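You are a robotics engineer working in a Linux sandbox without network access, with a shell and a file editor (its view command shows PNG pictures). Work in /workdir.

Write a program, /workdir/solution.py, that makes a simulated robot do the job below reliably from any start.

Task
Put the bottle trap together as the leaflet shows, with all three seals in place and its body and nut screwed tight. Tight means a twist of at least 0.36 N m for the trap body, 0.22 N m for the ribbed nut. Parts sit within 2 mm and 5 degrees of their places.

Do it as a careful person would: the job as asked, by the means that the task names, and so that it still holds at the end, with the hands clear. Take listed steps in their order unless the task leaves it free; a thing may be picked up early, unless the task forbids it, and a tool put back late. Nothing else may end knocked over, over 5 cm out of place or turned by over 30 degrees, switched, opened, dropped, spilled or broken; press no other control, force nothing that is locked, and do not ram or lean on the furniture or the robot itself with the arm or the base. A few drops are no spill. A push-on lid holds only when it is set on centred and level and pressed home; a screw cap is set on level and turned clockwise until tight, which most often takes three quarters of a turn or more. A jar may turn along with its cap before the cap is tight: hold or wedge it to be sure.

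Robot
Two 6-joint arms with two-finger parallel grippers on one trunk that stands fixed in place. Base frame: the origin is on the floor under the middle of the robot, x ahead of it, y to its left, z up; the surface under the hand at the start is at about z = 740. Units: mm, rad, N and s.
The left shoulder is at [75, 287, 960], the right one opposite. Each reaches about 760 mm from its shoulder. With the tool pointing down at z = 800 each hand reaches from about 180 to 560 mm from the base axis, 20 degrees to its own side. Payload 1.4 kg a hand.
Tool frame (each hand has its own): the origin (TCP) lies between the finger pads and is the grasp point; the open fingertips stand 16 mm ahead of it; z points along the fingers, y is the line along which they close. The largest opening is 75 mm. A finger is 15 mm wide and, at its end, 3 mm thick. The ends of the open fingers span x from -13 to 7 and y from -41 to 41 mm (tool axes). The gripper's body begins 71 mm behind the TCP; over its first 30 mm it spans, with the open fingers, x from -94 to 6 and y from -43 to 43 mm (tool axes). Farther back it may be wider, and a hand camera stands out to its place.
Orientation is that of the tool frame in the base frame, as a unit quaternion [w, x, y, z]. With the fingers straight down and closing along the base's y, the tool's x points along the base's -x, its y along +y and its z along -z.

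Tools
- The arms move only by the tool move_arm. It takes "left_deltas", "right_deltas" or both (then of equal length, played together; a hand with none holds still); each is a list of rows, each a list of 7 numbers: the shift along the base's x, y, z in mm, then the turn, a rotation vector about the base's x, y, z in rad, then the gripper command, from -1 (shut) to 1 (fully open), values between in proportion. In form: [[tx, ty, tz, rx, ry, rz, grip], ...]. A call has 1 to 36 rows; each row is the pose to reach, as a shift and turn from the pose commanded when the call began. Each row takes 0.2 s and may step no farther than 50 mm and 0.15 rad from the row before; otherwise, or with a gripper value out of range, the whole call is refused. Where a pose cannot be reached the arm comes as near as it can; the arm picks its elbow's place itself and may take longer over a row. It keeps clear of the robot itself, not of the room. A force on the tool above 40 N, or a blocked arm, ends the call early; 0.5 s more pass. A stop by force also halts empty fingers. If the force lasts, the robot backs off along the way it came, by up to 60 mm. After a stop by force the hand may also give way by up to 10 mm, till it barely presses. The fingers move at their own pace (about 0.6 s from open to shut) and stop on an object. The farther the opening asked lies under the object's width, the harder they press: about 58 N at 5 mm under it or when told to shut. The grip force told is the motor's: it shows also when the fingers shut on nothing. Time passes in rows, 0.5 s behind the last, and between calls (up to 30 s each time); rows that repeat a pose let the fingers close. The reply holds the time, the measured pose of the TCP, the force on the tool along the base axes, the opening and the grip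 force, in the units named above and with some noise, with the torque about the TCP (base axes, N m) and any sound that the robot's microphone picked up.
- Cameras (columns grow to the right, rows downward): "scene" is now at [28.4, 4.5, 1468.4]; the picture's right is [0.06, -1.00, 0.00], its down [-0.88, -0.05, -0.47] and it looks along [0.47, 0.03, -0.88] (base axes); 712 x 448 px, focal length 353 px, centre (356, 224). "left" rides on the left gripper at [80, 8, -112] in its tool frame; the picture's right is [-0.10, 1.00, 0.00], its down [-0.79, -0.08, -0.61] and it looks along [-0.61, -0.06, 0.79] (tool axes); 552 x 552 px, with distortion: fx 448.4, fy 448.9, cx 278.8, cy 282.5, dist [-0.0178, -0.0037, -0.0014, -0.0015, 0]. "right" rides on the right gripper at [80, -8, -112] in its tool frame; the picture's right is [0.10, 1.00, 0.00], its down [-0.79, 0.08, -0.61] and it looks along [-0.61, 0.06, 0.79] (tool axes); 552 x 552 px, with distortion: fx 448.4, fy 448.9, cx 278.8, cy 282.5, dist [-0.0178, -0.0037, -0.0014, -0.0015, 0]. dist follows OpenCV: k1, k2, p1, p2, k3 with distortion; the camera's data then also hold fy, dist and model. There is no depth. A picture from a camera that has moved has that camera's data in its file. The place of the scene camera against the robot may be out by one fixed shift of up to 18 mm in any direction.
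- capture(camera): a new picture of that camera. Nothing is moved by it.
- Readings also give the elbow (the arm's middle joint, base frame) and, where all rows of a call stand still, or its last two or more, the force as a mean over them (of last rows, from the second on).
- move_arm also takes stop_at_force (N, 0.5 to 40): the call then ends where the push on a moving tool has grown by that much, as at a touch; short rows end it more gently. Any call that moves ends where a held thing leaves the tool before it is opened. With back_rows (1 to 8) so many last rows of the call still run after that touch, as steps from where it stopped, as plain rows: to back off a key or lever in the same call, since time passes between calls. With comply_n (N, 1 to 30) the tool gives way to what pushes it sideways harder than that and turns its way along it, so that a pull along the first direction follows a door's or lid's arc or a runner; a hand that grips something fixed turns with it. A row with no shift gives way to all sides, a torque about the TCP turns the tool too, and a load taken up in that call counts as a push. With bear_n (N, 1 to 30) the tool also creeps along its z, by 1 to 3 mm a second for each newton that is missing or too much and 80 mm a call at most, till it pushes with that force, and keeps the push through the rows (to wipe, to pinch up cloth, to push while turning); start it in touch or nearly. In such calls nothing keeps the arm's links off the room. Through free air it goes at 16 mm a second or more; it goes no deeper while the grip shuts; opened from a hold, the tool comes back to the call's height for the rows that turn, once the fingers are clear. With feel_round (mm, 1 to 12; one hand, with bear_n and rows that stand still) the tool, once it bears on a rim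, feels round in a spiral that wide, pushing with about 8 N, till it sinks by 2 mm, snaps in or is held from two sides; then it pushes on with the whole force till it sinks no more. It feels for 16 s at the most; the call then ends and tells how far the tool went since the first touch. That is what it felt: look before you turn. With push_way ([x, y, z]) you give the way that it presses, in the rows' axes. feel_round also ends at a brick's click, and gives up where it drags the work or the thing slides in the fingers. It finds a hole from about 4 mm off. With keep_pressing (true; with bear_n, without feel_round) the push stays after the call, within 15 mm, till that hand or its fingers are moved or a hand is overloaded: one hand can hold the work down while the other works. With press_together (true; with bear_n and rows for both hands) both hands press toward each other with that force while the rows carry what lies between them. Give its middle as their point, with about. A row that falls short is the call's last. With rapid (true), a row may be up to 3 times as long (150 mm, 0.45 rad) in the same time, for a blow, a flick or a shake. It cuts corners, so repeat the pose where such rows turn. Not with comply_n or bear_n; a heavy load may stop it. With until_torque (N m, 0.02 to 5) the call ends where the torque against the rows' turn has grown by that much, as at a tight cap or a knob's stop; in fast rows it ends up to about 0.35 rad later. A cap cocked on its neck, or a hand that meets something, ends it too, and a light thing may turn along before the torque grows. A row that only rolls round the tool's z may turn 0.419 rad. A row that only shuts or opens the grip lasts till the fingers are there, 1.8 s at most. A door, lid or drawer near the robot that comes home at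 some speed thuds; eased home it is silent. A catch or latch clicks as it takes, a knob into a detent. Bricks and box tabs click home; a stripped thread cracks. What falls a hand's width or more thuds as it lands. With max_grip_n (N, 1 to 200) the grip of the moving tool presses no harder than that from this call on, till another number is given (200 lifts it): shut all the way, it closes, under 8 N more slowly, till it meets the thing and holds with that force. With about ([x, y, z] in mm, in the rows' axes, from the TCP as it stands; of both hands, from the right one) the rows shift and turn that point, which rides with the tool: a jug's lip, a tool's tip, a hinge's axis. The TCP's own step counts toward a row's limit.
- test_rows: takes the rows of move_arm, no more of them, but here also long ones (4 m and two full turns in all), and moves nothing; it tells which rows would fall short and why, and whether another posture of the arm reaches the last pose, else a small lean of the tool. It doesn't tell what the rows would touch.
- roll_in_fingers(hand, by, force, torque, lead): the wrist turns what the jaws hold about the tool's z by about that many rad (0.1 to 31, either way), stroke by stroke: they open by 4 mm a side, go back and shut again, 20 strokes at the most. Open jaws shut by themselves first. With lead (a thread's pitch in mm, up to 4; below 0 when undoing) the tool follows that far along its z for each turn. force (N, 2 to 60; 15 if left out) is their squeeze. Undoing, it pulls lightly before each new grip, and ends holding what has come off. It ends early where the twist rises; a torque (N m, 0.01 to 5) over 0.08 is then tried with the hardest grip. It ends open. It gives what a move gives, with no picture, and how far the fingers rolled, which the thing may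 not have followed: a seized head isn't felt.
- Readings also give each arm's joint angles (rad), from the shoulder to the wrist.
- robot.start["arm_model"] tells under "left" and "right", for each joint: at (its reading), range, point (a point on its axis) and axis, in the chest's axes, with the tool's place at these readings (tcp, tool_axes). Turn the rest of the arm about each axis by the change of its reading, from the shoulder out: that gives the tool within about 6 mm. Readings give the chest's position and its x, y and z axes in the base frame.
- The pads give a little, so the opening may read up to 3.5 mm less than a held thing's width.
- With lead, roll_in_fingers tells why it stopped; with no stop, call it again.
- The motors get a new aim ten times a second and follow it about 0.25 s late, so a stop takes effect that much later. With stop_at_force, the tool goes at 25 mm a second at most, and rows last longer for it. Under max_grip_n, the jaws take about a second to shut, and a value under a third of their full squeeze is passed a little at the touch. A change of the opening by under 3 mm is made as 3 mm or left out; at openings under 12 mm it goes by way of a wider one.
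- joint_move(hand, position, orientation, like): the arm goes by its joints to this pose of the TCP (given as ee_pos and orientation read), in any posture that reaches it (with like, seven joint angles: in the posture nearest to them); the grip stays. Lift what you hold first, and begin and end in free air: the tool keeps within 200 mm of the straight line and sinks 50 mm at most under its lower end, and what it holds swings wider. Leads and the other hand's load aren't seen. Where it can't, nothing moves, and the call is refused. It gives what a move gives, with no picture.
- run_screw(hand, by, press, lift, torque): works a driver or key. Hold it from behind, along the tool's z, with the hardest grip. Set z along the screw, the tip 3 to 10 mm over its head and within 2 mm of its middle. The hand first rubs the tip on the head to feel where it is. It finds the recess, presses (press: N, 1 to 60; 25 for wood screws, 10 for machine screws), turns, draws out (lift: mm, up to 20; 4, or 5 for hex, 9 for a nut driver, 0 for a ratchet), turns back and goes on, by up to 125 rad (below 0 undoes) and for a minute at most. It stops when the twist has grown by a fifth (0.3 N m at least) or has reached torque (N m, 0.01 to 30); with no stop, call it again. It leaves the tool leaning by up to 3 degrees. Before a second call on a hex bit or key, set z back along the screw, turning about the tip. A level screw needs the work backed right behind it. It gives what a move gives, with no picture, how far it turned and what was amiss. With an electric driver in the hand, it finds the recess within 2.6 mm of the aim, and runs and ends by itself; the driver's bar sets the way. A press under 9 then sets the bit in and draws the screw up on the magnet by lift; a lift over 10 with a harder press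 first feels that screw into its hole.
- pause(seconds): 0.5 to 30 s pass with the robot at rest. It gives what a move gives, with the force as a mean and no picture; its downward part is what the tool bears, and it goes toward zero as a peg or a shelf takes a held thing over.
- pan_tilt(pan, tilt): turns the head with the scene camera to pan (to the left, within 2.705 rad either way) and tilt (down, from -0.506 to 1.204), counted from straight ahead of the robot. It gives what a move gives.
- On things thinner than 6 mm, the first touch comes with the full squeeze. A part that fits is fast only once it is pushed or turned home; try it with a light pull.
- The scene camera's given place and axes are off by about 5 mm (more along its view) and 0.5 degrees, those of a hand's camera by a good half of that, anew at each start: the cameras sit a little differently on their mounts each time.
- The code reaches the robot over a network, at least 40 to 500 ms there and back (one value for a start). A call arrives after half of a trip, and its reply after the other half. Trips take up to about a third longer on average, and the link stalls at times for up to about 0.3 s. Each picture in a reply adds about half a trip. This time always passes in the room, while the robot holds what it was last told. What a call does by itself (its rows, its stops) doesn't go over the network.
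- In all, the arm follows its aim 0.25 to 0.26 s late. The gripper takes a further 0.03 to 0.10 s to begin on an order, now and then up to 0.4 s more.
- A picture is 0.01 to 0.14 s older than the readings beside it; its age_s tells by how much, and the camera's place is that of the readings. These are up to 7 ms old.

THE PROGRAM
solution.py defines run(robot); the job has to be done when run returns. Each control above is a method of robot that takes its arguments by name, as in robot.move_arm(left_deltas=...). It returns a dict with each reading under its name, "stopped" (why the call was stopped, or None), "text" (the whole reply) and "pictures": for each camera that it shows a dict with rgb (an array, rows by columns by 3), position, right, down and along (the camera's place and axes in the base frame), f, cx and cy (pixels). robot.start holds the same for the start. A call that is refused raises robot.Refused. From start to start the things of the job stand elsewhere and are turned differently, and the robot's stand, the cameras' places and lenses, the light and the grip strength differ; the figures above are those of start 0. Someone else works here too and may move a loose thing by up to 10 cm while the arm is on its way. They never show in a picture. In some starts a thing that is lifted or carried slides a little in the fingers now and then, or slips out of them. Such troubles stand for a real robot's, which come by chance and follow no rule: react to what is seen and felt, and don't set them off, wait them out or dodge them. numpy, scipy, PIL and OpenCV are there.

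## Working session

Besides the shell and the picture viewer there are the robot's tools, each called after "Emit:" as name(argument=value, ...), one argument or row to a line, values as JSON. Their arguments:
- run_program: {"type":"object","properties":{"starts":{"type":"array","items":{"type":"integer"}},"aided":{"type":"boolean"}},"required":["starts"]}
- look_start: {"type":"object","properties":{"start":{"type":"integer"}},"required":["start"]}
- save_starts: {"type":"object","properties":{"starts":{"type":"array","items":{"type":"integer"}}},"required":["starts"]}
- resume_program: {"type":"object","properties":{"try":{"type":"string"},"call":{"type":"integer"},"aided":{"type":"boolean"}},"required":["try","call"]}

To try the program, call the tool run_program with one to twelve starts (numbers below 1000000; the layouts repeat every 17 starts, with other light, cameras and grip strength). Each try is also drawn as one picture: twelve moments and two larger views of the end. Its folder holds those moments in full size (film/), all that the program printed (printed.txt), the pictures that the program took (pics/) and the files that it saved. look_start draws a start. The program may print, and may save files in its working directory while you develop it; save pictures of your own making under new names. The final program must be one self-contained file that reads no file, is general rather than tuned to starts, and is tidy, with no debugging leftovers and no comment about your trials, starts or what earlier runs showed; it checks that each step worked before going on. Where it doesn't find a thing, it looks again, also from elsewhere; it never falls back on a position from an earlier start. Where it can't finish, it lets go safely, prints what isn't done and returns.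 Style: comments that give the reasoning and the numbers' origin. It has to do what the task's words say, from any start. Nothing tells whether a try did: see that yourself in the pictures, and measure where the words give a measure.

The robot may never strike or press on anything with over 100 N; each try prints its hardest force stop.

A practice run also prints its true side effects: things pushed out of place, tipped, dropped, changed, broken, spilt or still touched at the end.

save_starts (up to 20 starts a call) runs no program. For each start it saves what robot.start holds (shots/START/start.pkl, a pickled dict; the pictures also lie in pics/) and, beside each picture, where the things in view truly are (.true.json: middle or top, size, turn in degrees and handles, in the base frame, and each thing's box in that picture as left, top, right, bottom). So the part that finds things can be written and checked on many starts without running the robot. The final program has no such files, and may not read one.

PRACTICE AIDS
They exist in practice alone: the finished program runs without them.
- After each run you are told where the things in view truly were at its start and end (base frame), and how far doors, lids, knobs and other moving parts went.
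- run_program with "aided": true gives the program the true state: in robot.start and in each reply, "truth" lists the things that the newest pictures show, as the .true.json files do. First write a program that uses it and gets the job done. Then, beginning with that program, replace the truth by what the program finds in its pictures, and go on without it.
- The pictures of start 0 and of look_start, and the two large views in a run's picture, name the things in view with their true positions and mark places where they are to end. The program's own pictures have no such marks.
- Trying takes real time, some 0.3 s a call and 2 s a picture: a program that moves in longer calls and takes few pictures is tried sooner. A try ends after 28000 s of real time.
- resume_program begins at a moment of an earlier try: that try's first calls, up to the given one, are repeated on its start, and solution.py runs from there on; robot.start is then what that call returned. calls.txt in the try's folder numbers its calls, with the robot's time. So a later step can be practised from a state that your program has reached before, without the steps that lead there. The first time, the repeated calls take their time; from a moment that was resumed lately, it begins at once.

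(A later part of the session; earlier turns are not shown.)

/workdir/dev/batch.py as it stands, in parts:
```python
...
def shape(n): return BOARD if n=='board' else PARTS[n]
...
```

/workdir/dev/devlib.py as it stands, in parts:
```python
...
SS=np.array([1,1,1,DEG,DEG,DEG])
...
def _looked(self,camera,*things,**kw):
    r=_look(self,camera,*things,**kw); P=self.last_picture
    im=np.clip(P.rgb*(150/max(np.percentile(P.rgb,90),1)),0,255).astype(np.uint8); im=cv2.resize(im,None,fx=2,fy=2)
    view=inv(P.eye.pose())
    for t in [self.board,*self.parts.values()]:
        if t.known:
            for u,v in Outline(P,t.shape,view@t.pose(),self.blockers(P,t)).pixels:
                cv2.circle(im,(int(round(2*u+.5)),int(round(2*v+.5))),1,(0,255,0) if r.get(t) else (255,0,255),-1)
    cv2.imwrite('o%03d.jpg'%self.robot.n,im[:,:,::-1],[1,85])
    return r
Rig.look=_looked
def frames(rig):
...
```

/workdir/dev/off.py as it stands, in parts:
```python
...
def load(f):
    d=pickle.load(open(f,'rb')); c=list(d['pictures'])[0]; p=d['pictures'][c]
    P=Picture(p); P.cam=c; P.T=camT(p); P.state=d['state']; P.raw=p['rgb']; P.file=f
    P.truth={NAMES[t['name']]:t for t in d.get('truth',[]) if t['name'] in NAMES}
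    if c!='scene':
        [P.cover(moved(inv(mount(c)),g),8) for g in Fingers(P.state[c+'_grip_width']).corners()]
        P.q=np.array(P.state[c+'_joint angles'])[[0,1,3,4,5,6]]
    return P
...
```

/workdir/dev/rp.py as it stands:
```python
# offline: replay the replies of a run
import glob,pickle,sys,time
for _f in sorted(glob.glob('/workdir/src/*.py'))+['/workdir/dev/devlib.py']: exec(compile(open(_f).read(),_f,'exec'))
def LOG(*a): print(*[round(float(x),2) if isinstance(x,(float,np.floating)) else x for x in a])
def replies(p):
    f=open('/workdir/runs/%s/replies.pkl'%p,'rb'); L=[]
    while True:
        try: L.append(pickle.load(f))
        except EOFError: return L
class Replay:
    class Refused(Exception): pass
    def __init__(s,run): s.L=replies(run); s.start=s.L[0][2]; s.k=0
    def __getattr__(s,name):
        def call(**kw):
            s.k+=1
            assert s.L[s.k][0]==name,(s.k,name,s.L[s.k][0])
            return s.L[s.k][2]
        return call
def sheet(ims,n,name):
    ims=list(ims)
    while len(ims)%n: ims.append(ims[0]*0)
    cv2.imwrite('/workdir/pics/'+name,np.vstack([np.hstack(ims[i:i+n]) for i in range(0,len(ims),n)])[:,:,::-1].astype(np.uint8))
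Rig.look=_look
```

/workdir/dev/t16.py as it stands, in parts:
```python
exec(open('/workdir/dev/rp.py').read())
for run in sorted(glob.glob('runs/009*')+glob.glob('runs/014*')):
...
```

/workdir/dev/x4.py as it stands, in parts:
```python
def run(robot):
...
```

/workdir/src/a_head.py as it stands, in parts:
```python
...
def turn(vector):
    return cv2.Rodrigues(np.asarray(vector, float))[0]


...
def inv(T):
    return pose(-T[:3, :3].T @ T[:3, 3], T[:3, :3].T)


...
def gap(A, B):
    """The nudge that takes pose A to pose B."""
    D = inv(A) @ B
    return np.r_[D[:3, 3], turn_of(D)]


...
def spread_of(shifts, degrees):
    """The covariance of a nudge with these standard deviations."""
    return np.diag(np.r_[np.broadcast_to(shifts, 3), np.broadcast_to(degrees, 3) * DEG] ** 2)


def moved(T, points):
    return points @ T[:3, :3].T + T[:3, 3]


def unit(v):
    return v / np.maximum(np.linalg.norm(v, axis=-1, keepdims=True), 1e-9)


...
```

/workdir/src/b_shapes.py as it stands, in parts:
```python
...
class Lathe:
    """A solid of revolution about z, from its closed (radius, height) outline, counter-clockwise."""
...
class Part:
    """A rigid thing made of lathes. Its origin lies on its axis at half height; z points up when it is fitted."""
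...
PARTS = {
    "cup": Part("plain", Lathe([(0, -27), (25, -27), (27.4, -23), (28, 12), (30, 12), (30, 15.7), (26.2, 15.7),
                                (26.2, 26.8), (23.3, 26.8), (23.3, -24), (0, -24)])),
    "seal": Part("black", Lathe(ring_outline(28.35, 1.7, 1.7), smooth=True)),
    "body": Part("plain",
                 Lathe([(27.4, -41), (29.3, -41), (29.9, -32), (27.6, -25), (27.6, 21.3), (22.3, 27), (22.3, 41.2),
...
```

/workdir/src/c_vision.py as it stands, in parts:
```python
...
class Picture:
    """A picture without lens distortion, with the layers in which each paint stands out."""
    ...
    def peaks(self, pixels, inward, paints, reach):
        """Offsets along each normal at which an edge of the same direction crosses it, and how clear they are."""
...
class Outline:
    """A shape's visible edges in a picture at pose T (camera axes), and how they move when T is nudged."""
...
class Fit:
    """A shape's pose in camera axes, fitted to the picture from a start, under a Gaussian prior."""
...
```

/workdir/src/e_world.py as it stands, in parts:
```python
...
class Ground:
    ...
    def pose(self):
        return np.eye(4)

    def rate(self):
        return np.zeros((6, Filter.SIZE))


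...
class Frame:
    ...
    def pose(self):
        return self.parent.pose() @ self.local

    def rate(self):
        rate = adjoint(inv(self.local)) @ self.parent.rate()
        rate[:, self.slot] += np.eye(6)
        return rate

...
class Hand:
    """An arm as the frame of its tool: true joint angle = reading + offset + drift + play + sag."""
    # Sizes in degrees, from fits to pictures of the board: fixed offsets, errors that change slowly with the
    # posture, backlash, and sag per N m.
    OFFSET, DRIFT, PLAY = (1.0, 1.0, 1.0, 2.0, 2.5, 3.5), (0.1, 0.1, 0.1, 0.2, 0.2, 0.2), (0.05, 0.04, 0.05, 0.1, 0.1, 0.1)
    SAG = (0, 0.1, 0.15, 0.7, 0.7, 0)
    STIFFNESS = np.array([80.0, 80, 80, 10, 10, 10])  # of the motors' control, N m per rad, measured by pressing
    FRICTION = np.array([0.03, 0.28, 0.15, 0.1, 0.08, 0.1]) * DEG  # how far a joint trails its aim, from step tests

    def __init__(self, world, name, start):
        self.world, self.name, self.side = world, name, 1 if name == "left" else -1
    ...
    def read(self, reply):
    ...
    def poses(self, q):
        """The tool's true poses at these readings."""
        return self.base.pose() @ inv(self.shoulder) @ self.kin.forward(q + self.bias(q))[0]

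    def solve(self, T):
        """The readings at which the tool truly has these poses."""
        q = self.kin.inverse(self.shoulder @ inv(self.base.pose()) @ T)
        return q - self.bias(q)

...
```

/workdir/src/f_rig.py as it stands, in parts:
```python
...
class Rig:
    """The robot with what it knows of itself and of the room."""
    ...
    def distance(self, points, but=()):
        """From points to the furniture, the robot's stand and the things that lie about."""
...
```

View /workdir/pics/a.png

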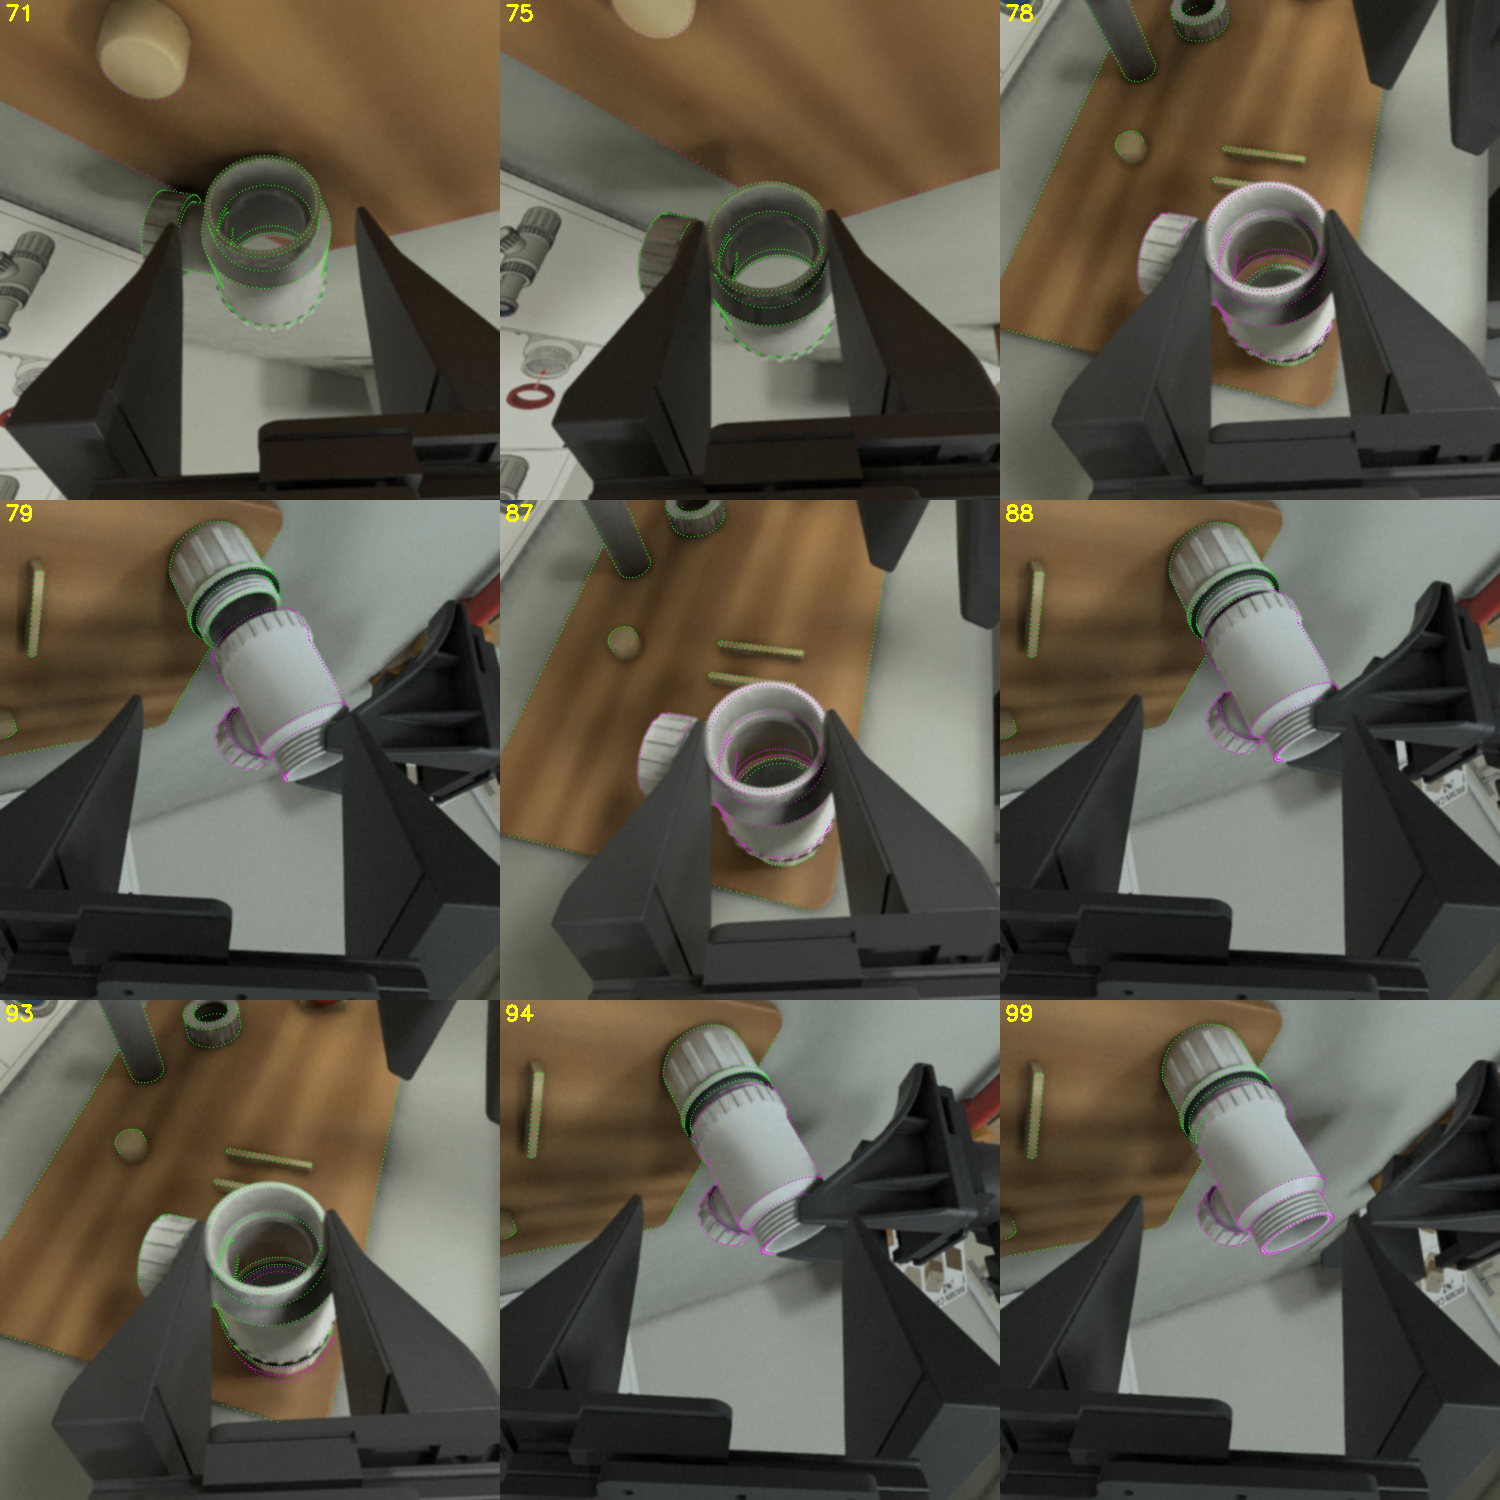

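```bash
cd /workdir; python - <<'E'
import cv2,numpy as np
a=cv2.imread('runs/016_start13/o099.jpg')[30:600,330:760]; b=cv2.imread('runs/016_start13/o087.jpg')[350:920,280:780]
im=np.hstack([a,b]); cv2.imwrite('pics/a.png',cv2.resize(im,None,fx=1.7,fy=1.7,interpolation=cv2.INTER_CUBIC))
E
```

```text
(no output)
```

View /workdir/pics/a.png

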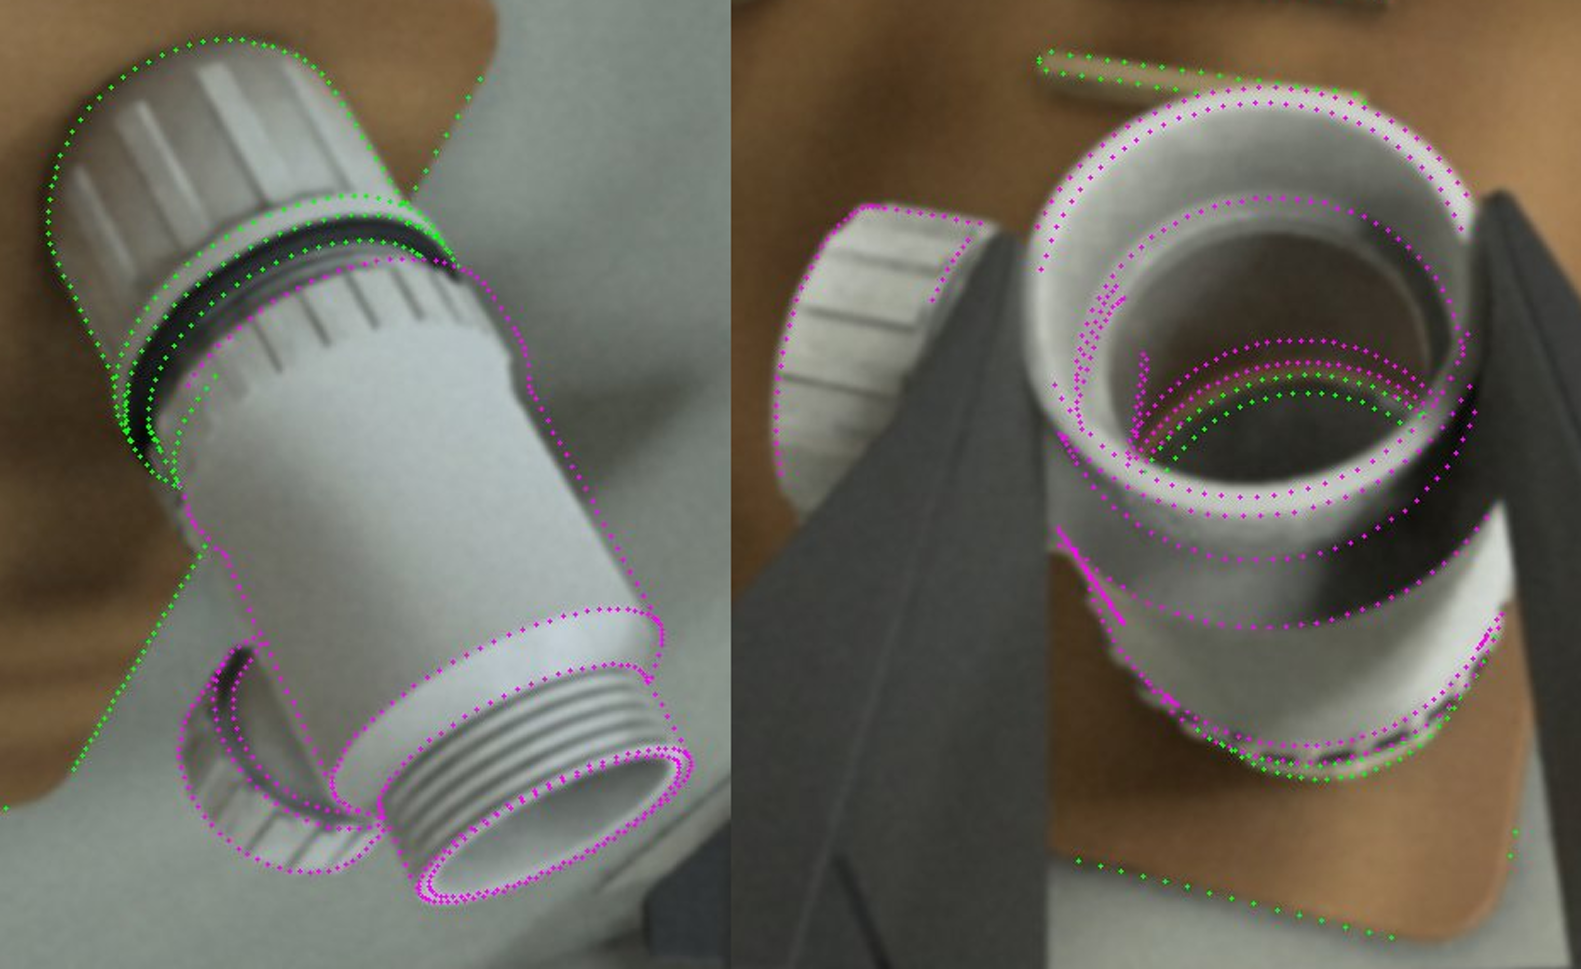

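```bash
cd /workdir; cat > dev/t20.py <<'E'
exec(open('/workdir/dev/rp.py').read())
L=replies('016_start13'); ims=[]
for n,(x,y,w) in {71:(140,150,240),75:(140,170,240),87:(140,175,240),98:(120,140,240)}.items():
    r=L[n-64][2]; p=list(r['pictures'].values())[0]['rgb'].astype(np.float32)
    c=p[y:y+w,x:x+w]; c=np.clip(c*230/np.percentile(c,99),0,255)
    ims.append(cv2.resize(c,(720,720),interpolation=cv2.INTER_CUBIC).clip(0,255))
sheet(ims,2,'a.png')
E
python dev/t20.py
```

```text
(no output)
```

View /workdir/pics/a.png

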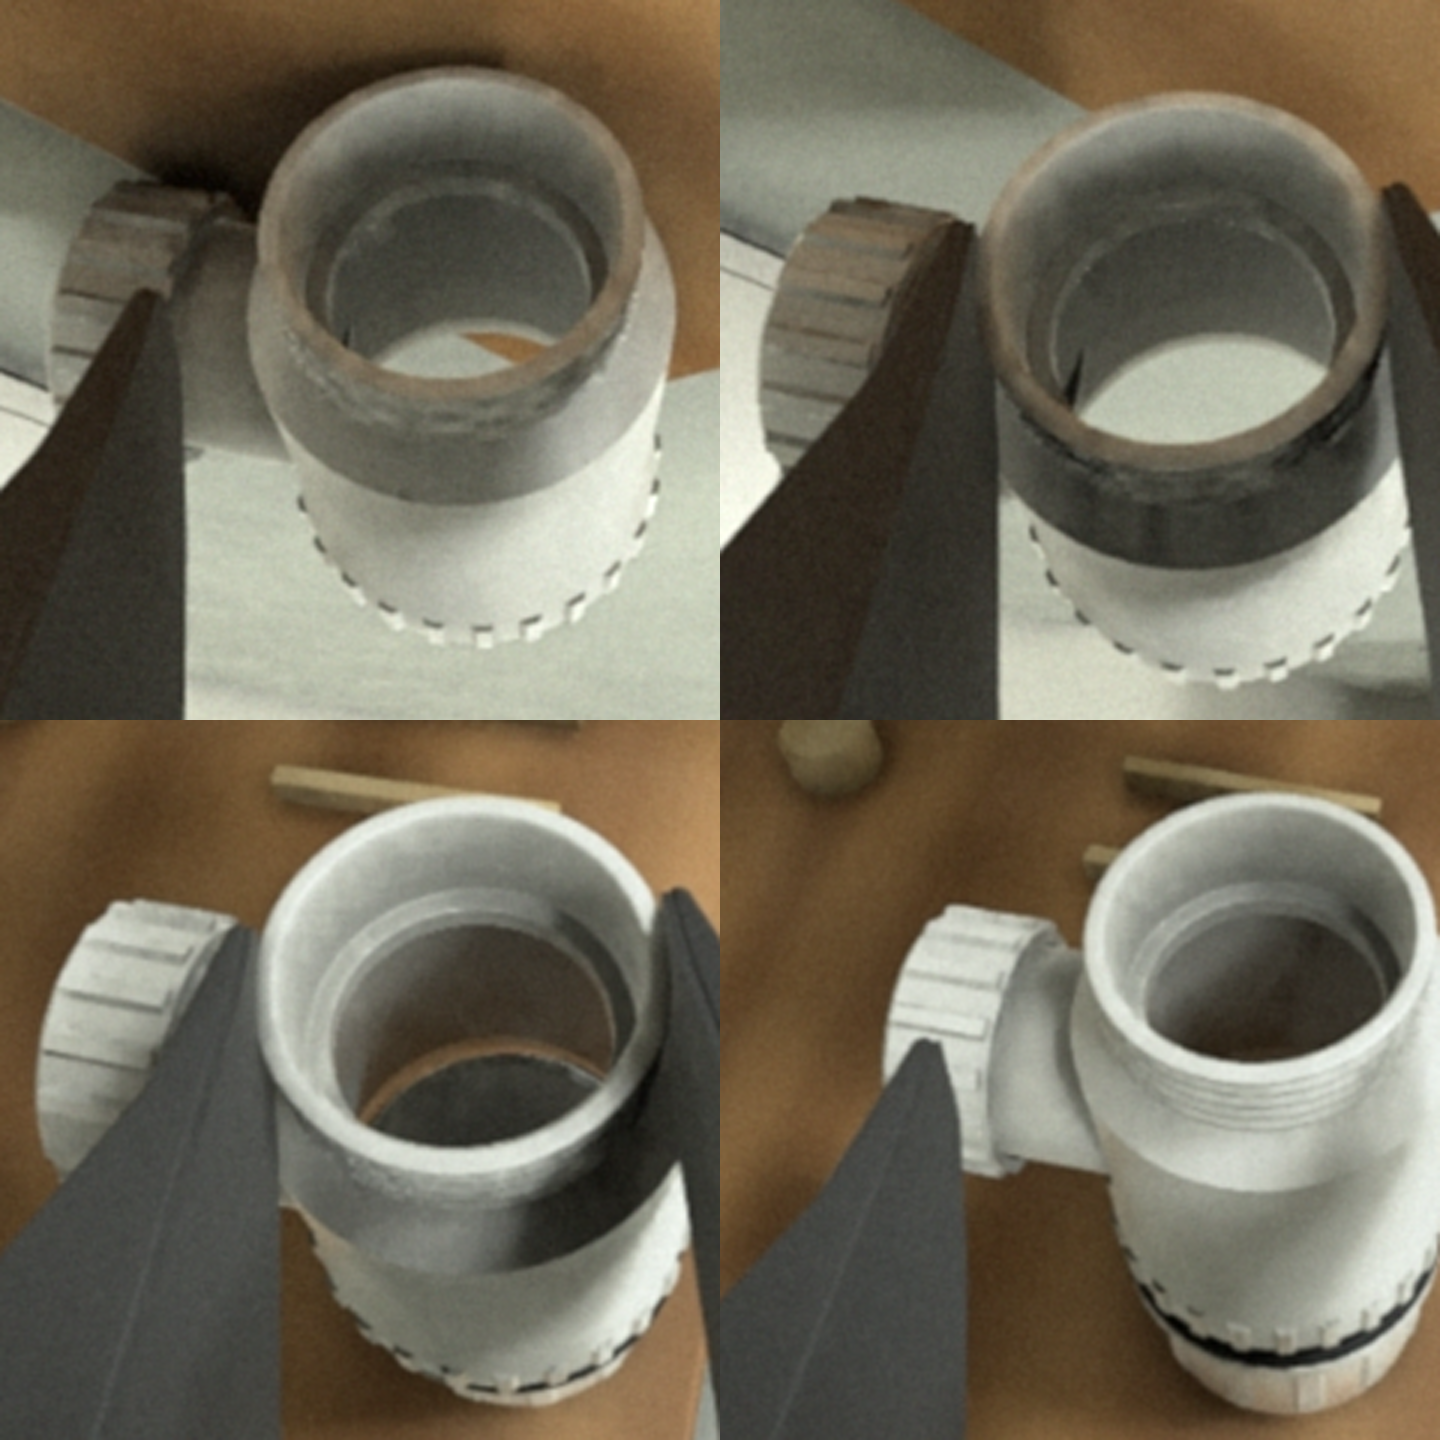

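```bash
cd /workdir; python - <<'E'
import json,glob
f=glob.glob('shots/1/pics/*scene*.true.json')[0]
for t in json.load(open(f)): print(t)
E
ls runs/002_start1 runs/004_start1 runs/005_start12 runs/007_start1 | head -80; cat dev/t9.py dev/t10.py | head -60
```

```text
time_s
things
runs/002_start1:
pics

runs/004_start1:
calls.txt
cap_001_scene.pkl
cap_002_left.pkl
cap_003_left.pkl
cap_004_left.pkl
cap_005_left.pkl
cap_006_left.pkl
cap_007_left.pkl
cap_008_left.pkl
cap_009_left.pkl
cap_010_left.pkl
cap_011_left.pkl
cap_012_left.pkl
cap_013_left.pkl
cap_014_left.pkl
cap_015_left.pkl
cap_016_left.pkl
cap_017_left.pkl
cap_018_left.pkl
cap_019_left.pkl
cap_020_left.pkl
cap_021_left.pkl
cap_022_left.pkl
cap_023_left.pkl
cap_024_left.pkl
cap_025_left.pkl
cap_026_left.pkl
cap_027_left.pkl
cap_028_right.pkl
cap_029_right.pkl
cap_030_right.pkl
cap_031_right.pkl
cap_032_right.pkl
cap_033_right.pkl
cap_034_right.pkl
cap_035_right.pkl
cap_036_right.pkl
cap_037_right.pkl
cap_038_right.pkl
cap_039_right.pkl
cap_040_right.pkl
cap_041_right.pkl
cap_042_right.pkl
cap_043_right.pkl
cap_044_right.pkl
cap_045_right.pkl
cap_046_right.pkl
cap_047_right.pkl
cap_048_right.pkl
cap_049_right.pkl
cap_050_right.pkl
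cap_051_right.pkl
cap_052_right.pkl
cap_053_right.pkl
film
film.png
pics
printed.txt
solution.py

runs/005_start12:
calls.txt
cap_001_scene.pkl
cap_002_left_grip.pkl
cap_003_left_grip.pkl
cap_004_left_grip.pkl
cap_005_left_grip.pkl
cap_006_left_grip.pkl
cap_007_right_grip.pkl
cap_008_right_grip.pkl
cap_009_right_grip.pkl
cap_010_right_grip.pkl
cap_011_right_grip.pkl
film
film.png
pics
exec(open('/workdir/dev/off.py').read())
S=np.array([1,1,1,DEG,DEG,DEG]); ims=[]
for h in ('left','right'):
  E=[];M=[]
  for k in range(17):
    s=pickle.load(open(f'shots/{k}/start.pkl','rb')); p=s['pictures'][h]
    P=Picture(p); Tr=pose(s[h+'_ee_pos'],q2R(s[h+'_orientation']))
    M.append(gap(mount(h),inv(Tr)@camT(p))/S)
    T0=inv(mount(h)); A=adj(mount(h)); C=A@np.diag(np.r_[[3]*3,[.4*DEG]*3]**2)@A.T
    F=match(P,Fingers(s[h+'_grip_width']),T0,C)
    E.append(gap(T0,F.pose)/S); print(h,k,s[h+'_grip_width'],F.count,'%.2f'%F.quality,E[-1],np.sqrt(np.diag(np.linalg.inv(F.info+np.linalg.inv(C))))/S)
    if k<3: im=(255*(P.rgb/255)**.6).astype(np.uint8); draw(im,F.outline,w=F.weight); ims.append(im)
  print(np.mean(E,0),np.std(E,0),'given',np.mean(M,0),np.std(M,0))
sheet(ims,3,'a.png')
exec(open('/workdir/dev/off.py').read())
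import json
ims=[]
for k in range(17):
    th={}
    for c in ('scene','left','right'):
        for t in json.load(open(f'shots/{k}/pics/000_{c}.true.json'))['things']: th[t['name']]=t
    b=th['trap parts board']; key='centre'; yk='yaw'
    B=pose(b[key][:2]+[750],turn(Z*b[yk]*DEG))
    print(k,b[key],b[yk],' '.join('%s(%d,%d)'%(NAMES[n],*moved(inv(B),np.array(t[key]))[:2]) for n,t in th.items() if n in NAMES and NAMES[n] in('cup','body','tube','nut','pipe')))
    p=pickle.load(open(f'shots/{k}/start.pkl','rb'))['pictures']['scene']
    P=Picture(p); T=camT(p); im=(255*(p['rgb']/255)**.7).astype(np.uint8)
    def dot(p,c): cv2.circle(im,tuple(int(a) for a in P.project(moved(inv(T)@B,np.array(p)))),1,c,-1)
    for x in (400,500,600,700):
        for y in range(-200,500,25): dot([x,y,-10],(255,0,0) if x!=500 else (0,255,0))
    for x in range(-210,211,30): dot([x,230,-10],(0,0,255)); dot([x,365,255],(0,0,255))
    ims.append(im[:330,200:680])
sheet(ims,4,'a.png')
```

```bash
cd /workdir; python - <<'E'
import json,glob
seen={}
for k in (1,2,4,9,12,13):
  for f in glob.glob(f'shots/{k}/pics/*.true.json'):
    for t in json.load(open(f))['things']:
        seen.setdefault(t['name'],[]).append(t)
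for n,ts in seen.items():
    print(n,{k:v for k,v in ts[0].items() if k!='name'}); print('   ',set(str(t.get('size')) for t in ts))
E
```

```text
trap cup {'centre': [474.0, -28.0, 777.0], 'size': [60.0, 60.0, 54.0], 'yaw': -57.0, 'tilt': 0, 'foot_top_z': [750.0, 804.0], 'box': [298, 171, 323, 200]}
    {'[60.0, 60.0, 54.0]'}
cup seal {'centre': [283.0, 85.0, 761.0], 'size': [60.0, 60.0, 4.0], 'yaw': -84.0, 'tilt': 0, 'foot_top_z': [759.0, 762.0], 'box': [266, 256, 293, 281]}
    {'[60.0, 60.0, 4.0]'}
dip tube {'centre': [234.0, -38.0, 798.0], 'size': [38.0, 38.0, 97.0], 'yaw': 170.0, 'tilt': 0, 'foot_top_z': [750.0, 847.0], 'box': [325, 254, 344, 284]}
    {'[38.0, 38.0, 97.0]'}
cone washer {'centre': [307.0, -134.0, 763.0], 'size': [44.0, 44.0, 8.0], 'yaw': -84.0, 'tilt': 0, 'foot_top_z': [759.0, 767.0], 'box': [360, 228, 378, 245]}
    {'[44.0, 44.0, 8.0]'}
inlet pipe {'centre': [436.0, -248.0, 791.0], 'size': [48.0, 48.0, 83.0], 'yaw': -157.0, 'tilt': 0, 'foot_top_z': [750.0, 833.0], 'box': [391, 165, 404, 190]}
    {'[48.0, 48.0, 83.0]'}
flat washer {'centre': [317.0, -224.0, 761.0], 'size': [41.0, 41.0, 4.0], 'yaw': -84.0, 'tilt': 0, 'foot_top_z': [759.0, 763.0], 'box': [395, 218, 412, 233]}
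    {'[41.0, 41.0, 4.0]'}
trap body {'centre': [404.0, 124.0, 779.0], 'size': [87.0, 60.0, 82.0], 'yaw': -63.0, 'tilt': 93, 'foot_top_z': [746.0, 812.0], 'box': [238, 210, 273, 245]}
    {'[87.0, 60.0, 82.0]'}
ribbed nut {'centre': [264.0, -293.0, 759.0], 'size': [54.0, 54.0, 19.0], 'yaw': 14.0, 'tilt': 0, 'foot_top_z': [750.0, 769.0], 'box': [425, 226, 450, 250]}
    {'[54.0, 54.0, 19.0]'}
trap parts board {'centre': [345.0, -24.0, 752.0], 'size': [560.0, 270.0, 24.0], 'yaw': -84.0, 'tilt': 0, 'foot_top_z': [740.0, 764.0], 'box': [197, 165, 447, 327]}
    {'[560.0, 270.0, 24.0]'}
trap leaflet {'centre': [673.0, -15.0, 873.0], 'size': [420.0, 193.0, 265.0], 'yaw': -83.0, 'tilt': 0, 'foot_top_z': [740.0, 1005.0], 'box': [172, 19, 359, 169]}
    {'[420.0, 193.0, 265.0]'}
```

```bash
cd /workdir; python - <<'E'
import re
s=open('dev/devlib.py').read()
s=s.replace("""    cv2.imwrite('o%03d.jpg'%self.robot.n,im[:,:,::-1],[1,85])
""","""    cv2.imwrite('o%03d.jpg'%self.robot.n,im[:,:,::-1],[1,85])
    with open('looks.pkl','ab') as f: pickle.dump(dict(n=self.robot.n,camera=camera,f=P.f,centre=P.centre,rgb=P.rgb.astype(np.float16),free=np.packbits(P.free),poses={k:view@t.pose() for k,t in self.parts.items() if t.known},quality={t.name:q for t,q in r.items()}),f)
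""")
open('dev/devlib.py','w').write(s)
E
cat > dev/t21.py <<'E'
import os
exec(open('/workdir/dev/rp.py').read())
Rig.look=_looked
os.makedirs('/tmp/rp',exist_ok=True); os.chdir('/tmp/rp'); os.system('rm -f /tmp/rp/*')
exec(open('/workdir/dev/xlib.py').read()); exec(open('/workdir/dev/x4.py').read())
run(Replay('016_start13'))
os.system('cp looks.pkl /workdir/runs/016_start13/')
E
python dev/t21.py | tail -5; ls -la runs/016_start13/looks.pkl; df -h /workdir | tail -1; du -sh runs
cat > dev/shape.py <<'E'
# refine a part's outline against many pictures
exec(open('/workdir/dev/rp.py').read())
np.set_printoptions(precision=2,suppress=True,linewidth=200)
def looks(run):
    f=open('/workdir/runs/%s/looks.pkl'%run,'rb')
    while True:
        try: d=pickle.load(f)
        except EOFError: return
        P=Picture.__new__(Picture); P.f,P.centre,P.rgb=d['f'],d['centre'],d['rgb'].astype(np.float32); P.size=np.array(P.rgb.shape[1::-1])
        P.free=np.unpackbits(d['free'])[:P.size.prod()].reshape(P.rgb.shape[:2]); P.slopes,P.maps,P.small={},{},None
        P.n,P.poses,P.camera,P.quality,P.run=d['n'],d['poses'],d['camera'],d['quality'],run
        yield P
def blk(P,name): return [(PARTS[k],T) for k,T in P.poses.items() if k!=name]
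def shape_rate(part,o):
    pts=o.rows[:,0]; d=np.array([l.distance(pts) for l in part.lathes]); which=d.argmin(0); cols=[]
    for i,l in enumerate(part.lathes):
        p=moved(inv(l.frame),pts); rz=np.c_[np.hypot(p[:,0],p[:,1]),p[:,2]]
        away=rz[:,None]-l.start; sh=np.clip((away*l.run).sum(-1)/(l.run**2).sum(-1),0,1)
        k=np.linalg.norm(away-sh[...,None]*l.run,axis=-1).argmin(1); sh=sh[np.arange(len(k)),k]
        W=np.zeros((len(k),len(l.start))); W[np.arange(len(k)),k]+=1-sh; W[np.arange(len(k)),(k+1)%len(l.start)]+=sh
        W*=(which==i)[:,None]
        rad=unit(p*[1,1,0])@l.frame[:3,:3].T; ax=l.frame[:3,2]
        cols.append(np.stack([W*(o.rate[:,:3]*rad).sum(1)[:,None],W*(o.rate[:,:3]@ax)[:,None]],-1).reshape(len(k),-1))
    return np.hstack(cols)
def refine(name,make,x0,sig,pics,rounds=(5,4,4,3,3,3),psig=(3,4)):
    keys=list(x0); x=np.array([x0[k] for k in keys],float); X0=x.copy(); S=np.array([sig.get(k,1.5) for k in keys])
    mk=lambda x:make(**dict(zip(keys,x))); flat=lambda p:np.concatenate([l.start.ravel() for l in p.lathes])
    Ts=[P.poses[name] for P in pics]; C=spread_of(*psig); Ci=np.linalg.inv(C)
    for reach in rounds:
        part=mk(x); D=np.array([flat(mk(x+e))-flat(part) for e in np.eye(len(x))]).T
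        H=np.diag(1/S**2); g=(X0-x)/S**2; Q=[]
        for i,P in enumerate(pics):
            F=Fit(P,part,Ts[i],P.poses[name],C,blk(P,name),(reach,3)); Q.append(F.quality)
            if F.count<30: continue
            Ts[i]=F.pose; o=Outline(P,part,F.pose,blk(P,name)); off,cl=P.peaks(o.pixels,o.inward,o.paints,reach)
            b=cl*np.exp(-.5*(off/(reach/2.5))**2); t=b.sum(1); tg=(b*off).sum(1)/(t+1e-9); w=t/(t+.15)
            A=shape_rate(part,o)@D; B=o.rate; K=np.linalg.inv((B.T*w)@B+Ci); AB=(A.T*w)@B
            H+=(A.T*w)@A-AB@K@AB.T; g+=(A.T*w)@tg-AB@K@((B.T*w)@tg+Ci@gap(F.pose,P.poses[name]))
        x=x+np.linalg.solve(H,g); print('q',np.array(Q))
    sd=np.sqrt(np.diag(np.linalg.inv(H)))
    print(' '.join('%s=%.2f(%.2f)'%t for t in zip(keys,x,sd)))
    for P,T in zip(pics,Ts): print(P.run,P.n,P.camera,'dist %.0f'%np.linalg.norm(T[:3,3]),'along view %.1f'%(np.linalg.norm(T[:3,3])-np.linalg.norm(P.poses[name][:3,3])),gap(P.poses[name],T)/SS)
    return mk(x),Ts
def show(name,part,pics,Ts,n=3,size=500,out='a.png'):
    ims=[]
    for P,T in zip(pics,Ts):
        F=Fit(P,part,T,T,spread_of(.01,.01),blk(P,name),(3,)); o=F.outline
        c=(o.pixels.max(0)+o.pixels.min(0))/2; w=(o.pixels.max(0)-o.pixels.min(0)).max()*1.12; k=size/w
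        M=np.array([[k,0,size/2-k*c[0]],[0,k,size/2-k*c[1]]]); im=cv2.warpAffine(P.rgb,M,(size,size),flags=cv2.INTER_CUBIC)
        im=np.clip(im*235/np.percentile(im,99),0,255).astype(np.uint8)
        for p,wt in zip(o.pixels@M[:,:2].T+M[:,2],F.weight): cv2.circle(im,(int(round(p[0])),int(round(p[1]))),1,(0,255,0) if wt>.5 else (255,0,255),-1)
        cv2.putText(im,'%d %.2f'%(P.n,F.quality),(5,20),0,.6,(255,255,0),2); ims.append(im)
    sheet(ims,n,out)
E
cat > dev/t22.py <<'E'
exec(open('/workdir/dev/shape.py').read())
def make(rn,ri,zl,rl,zl2,zs1,zs2,rb,rr,zr,rin,rin2,ro,ro2,o1,o2,rb2):
    return Part("plain",Lathe([(rin2,-41),(rr,-41),(rr,zr),(rb2,zr+.5),(rb,zs2),(rn,zs1),(rn,41.2),(ri,41.2),(ri,zl),(rl,zl),(rl,zl2),(rin,zl2-1),(rin,-27.5),(rin2,-27.5)]),
        Lathe([(ro,28),(ro,o1),(ro2,o1),(ro2,o2),(14.5,o2),(14.5,28)],pose([0,0,-2.5],turn(Y*np.pi/2))))
x0=dict(rn=22.6,ri=19.8,zl=25,rl=17,zl2=23.5,zs1=27,zs2=21.3,rb=27.6,rr=29.5,zr=-31,rin=25.1,rin2=27,ro=17,ro2=20.5,o1=40,o2=55.8,rb2=28)
pics=[P for P in looks('016_start13') if P.n in(69,71,75,78,79,82,87,88,93,94,98,99)]
part,Ts=refine('body',make,x0,{},pics,rounds=(6,5,5,4,4,4,3,3,3))
k=[1,2,3,4,6,7,9,10,11]
show('body',part,[pics[i] for i in k],[Ts[i] for i in k])
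E
python dev/t22.py
```

```text
[94 151/5] TRUTH cup [363.0, 327.0, 777.0] tilt 1 yaw -37.0 @94; body [377.0, 328.0, 843.0] tilt 1 yaw 0.0 @94;
[98 157/6]  look left 0.68 0.45 [-1.9  1.2 65.3] [ 1.9 -0.8]
[99 157/6]  look right 0.69 0.0 [-2.   1.2 65.3] [ 1.9 -0.8]
[99 157/6] TRUTH cup [363.0, 326.0, 777.0] tilt 0 yaw -37.0 @99; body [376.0, 326.0, 842.0] tilt 0 yaw 1.0 @99;
[99 157/6] CHECKPOINT
-rw-r--r-- 1 agent agent 28021722 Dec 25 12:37 runs/016_start13/looks.pkl
/dev/vda        252G  2.3G   79G   3% /
792M	runs
q [0.47 0.48 0.46 0.51 0.51 0.51 0.53 0.5  0.57 0.49 0.5  0.53]
q [0.46 0.47 0.5  0.57 0.52 0.51 0.62 0.5  0.58 0.51 0.52 0.52]
q [0.44 0.46 0.48 0.57 0.5  0.48 0.61 0.47 0.59 0.47 0.5  0.47]
q [0.48 0.5  0.52 0.64 0.58 0.59 0.71 0.57 0.68 0.58 0.57 0.57]
q [0.46 0.48 0.49 0.57 0.43 0.46 0.62 0.43 0.59 0.44 0.53 0.46]
q [0.47 0.5  0.51 0.59 0.49 0.53 0.63 0.49 0.62 0.47 0.55 0.51]
q [0.47 0.49 0.49 0.61 0.48 0.51 0.61 0.49 0.64 0.44 0.53 0.47]
q [0.49 0.51 0.53 0.63 0.5  0.55 0.63 0.52 0.67 0.53 0.56 0.54]
q [0.47 0.49 0.5  0.57 0.52 0.52 0.58 0.5  0.62 0.52 0.53 0.55]
rn=22.46(0.04) ri=19.70(0.04) zl=25.60(0.06) rl=16.58(0.04) zl2=24.23(0.10) zs1=28.78(0.07) zs2=22.65(0.22) rb=27.37(0.05) rr=29.97(0.05) zr=-30.59(0.07) rin=23.60(0.08) rin2=27.93(0.09) ro=17.16(0.06) ro2=20.30(0.05) o1=39.63(0.07) o2=56.24(0.09) rb2=29.24(0.04)
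016_start13 69 left dist 204 along view -0.1 [ 0.03  1.02 -0.35  1.61  0.18 -1.99]
016_start13 71 left dist 194 along view -0.1 [-0.24  0.89 -0.3   1.63  0.37 -2.09]
016_start13 75 left dist 181 along view -0.5 [-0.35  0.45  0.3   0.71  0.38 -0.85]
016_start13 78 left dist 180 along view -2.0 [-0.69  1.39  1.52  1.46  0.52 -1.85]
016_start13 79 right dist 242 along view 3.8 [ 2.2   3.61  0.2   0.58  0.91 -0.8 ]
016_start13 82 right dist 245 along view 5.3 [ 2.97  4.37 -1.2   2.13 -0.08 -1.62]
016_start13 87 left dist 180 along view -1.6 [-0.51  1.26  1.19  1.58  0.37 -1.87]
016_start13 88 right dist 248 along view 5.1 [ 2.77  4.28 -1.15  2.07 -0.08 -1.26]
016_start13 93 left dist 179 along view -0.9 [-0.51  0.03  0.87 -1.13 -0.08  0.37]
016_start13 94 right dist 248 along view 3.3 [ 2.73  1.73 -1.13 -2.66  0.36  1.88]
016_start13 98 left dist 207 along view -0.2 [-0.13 -0.17  0.25 -0.87 -0.2   0.37]
016_start13 99 right dist 247 along view 3.2 [ 3.19  0.64 -1.81 -2.92  0.03  2.24]
```

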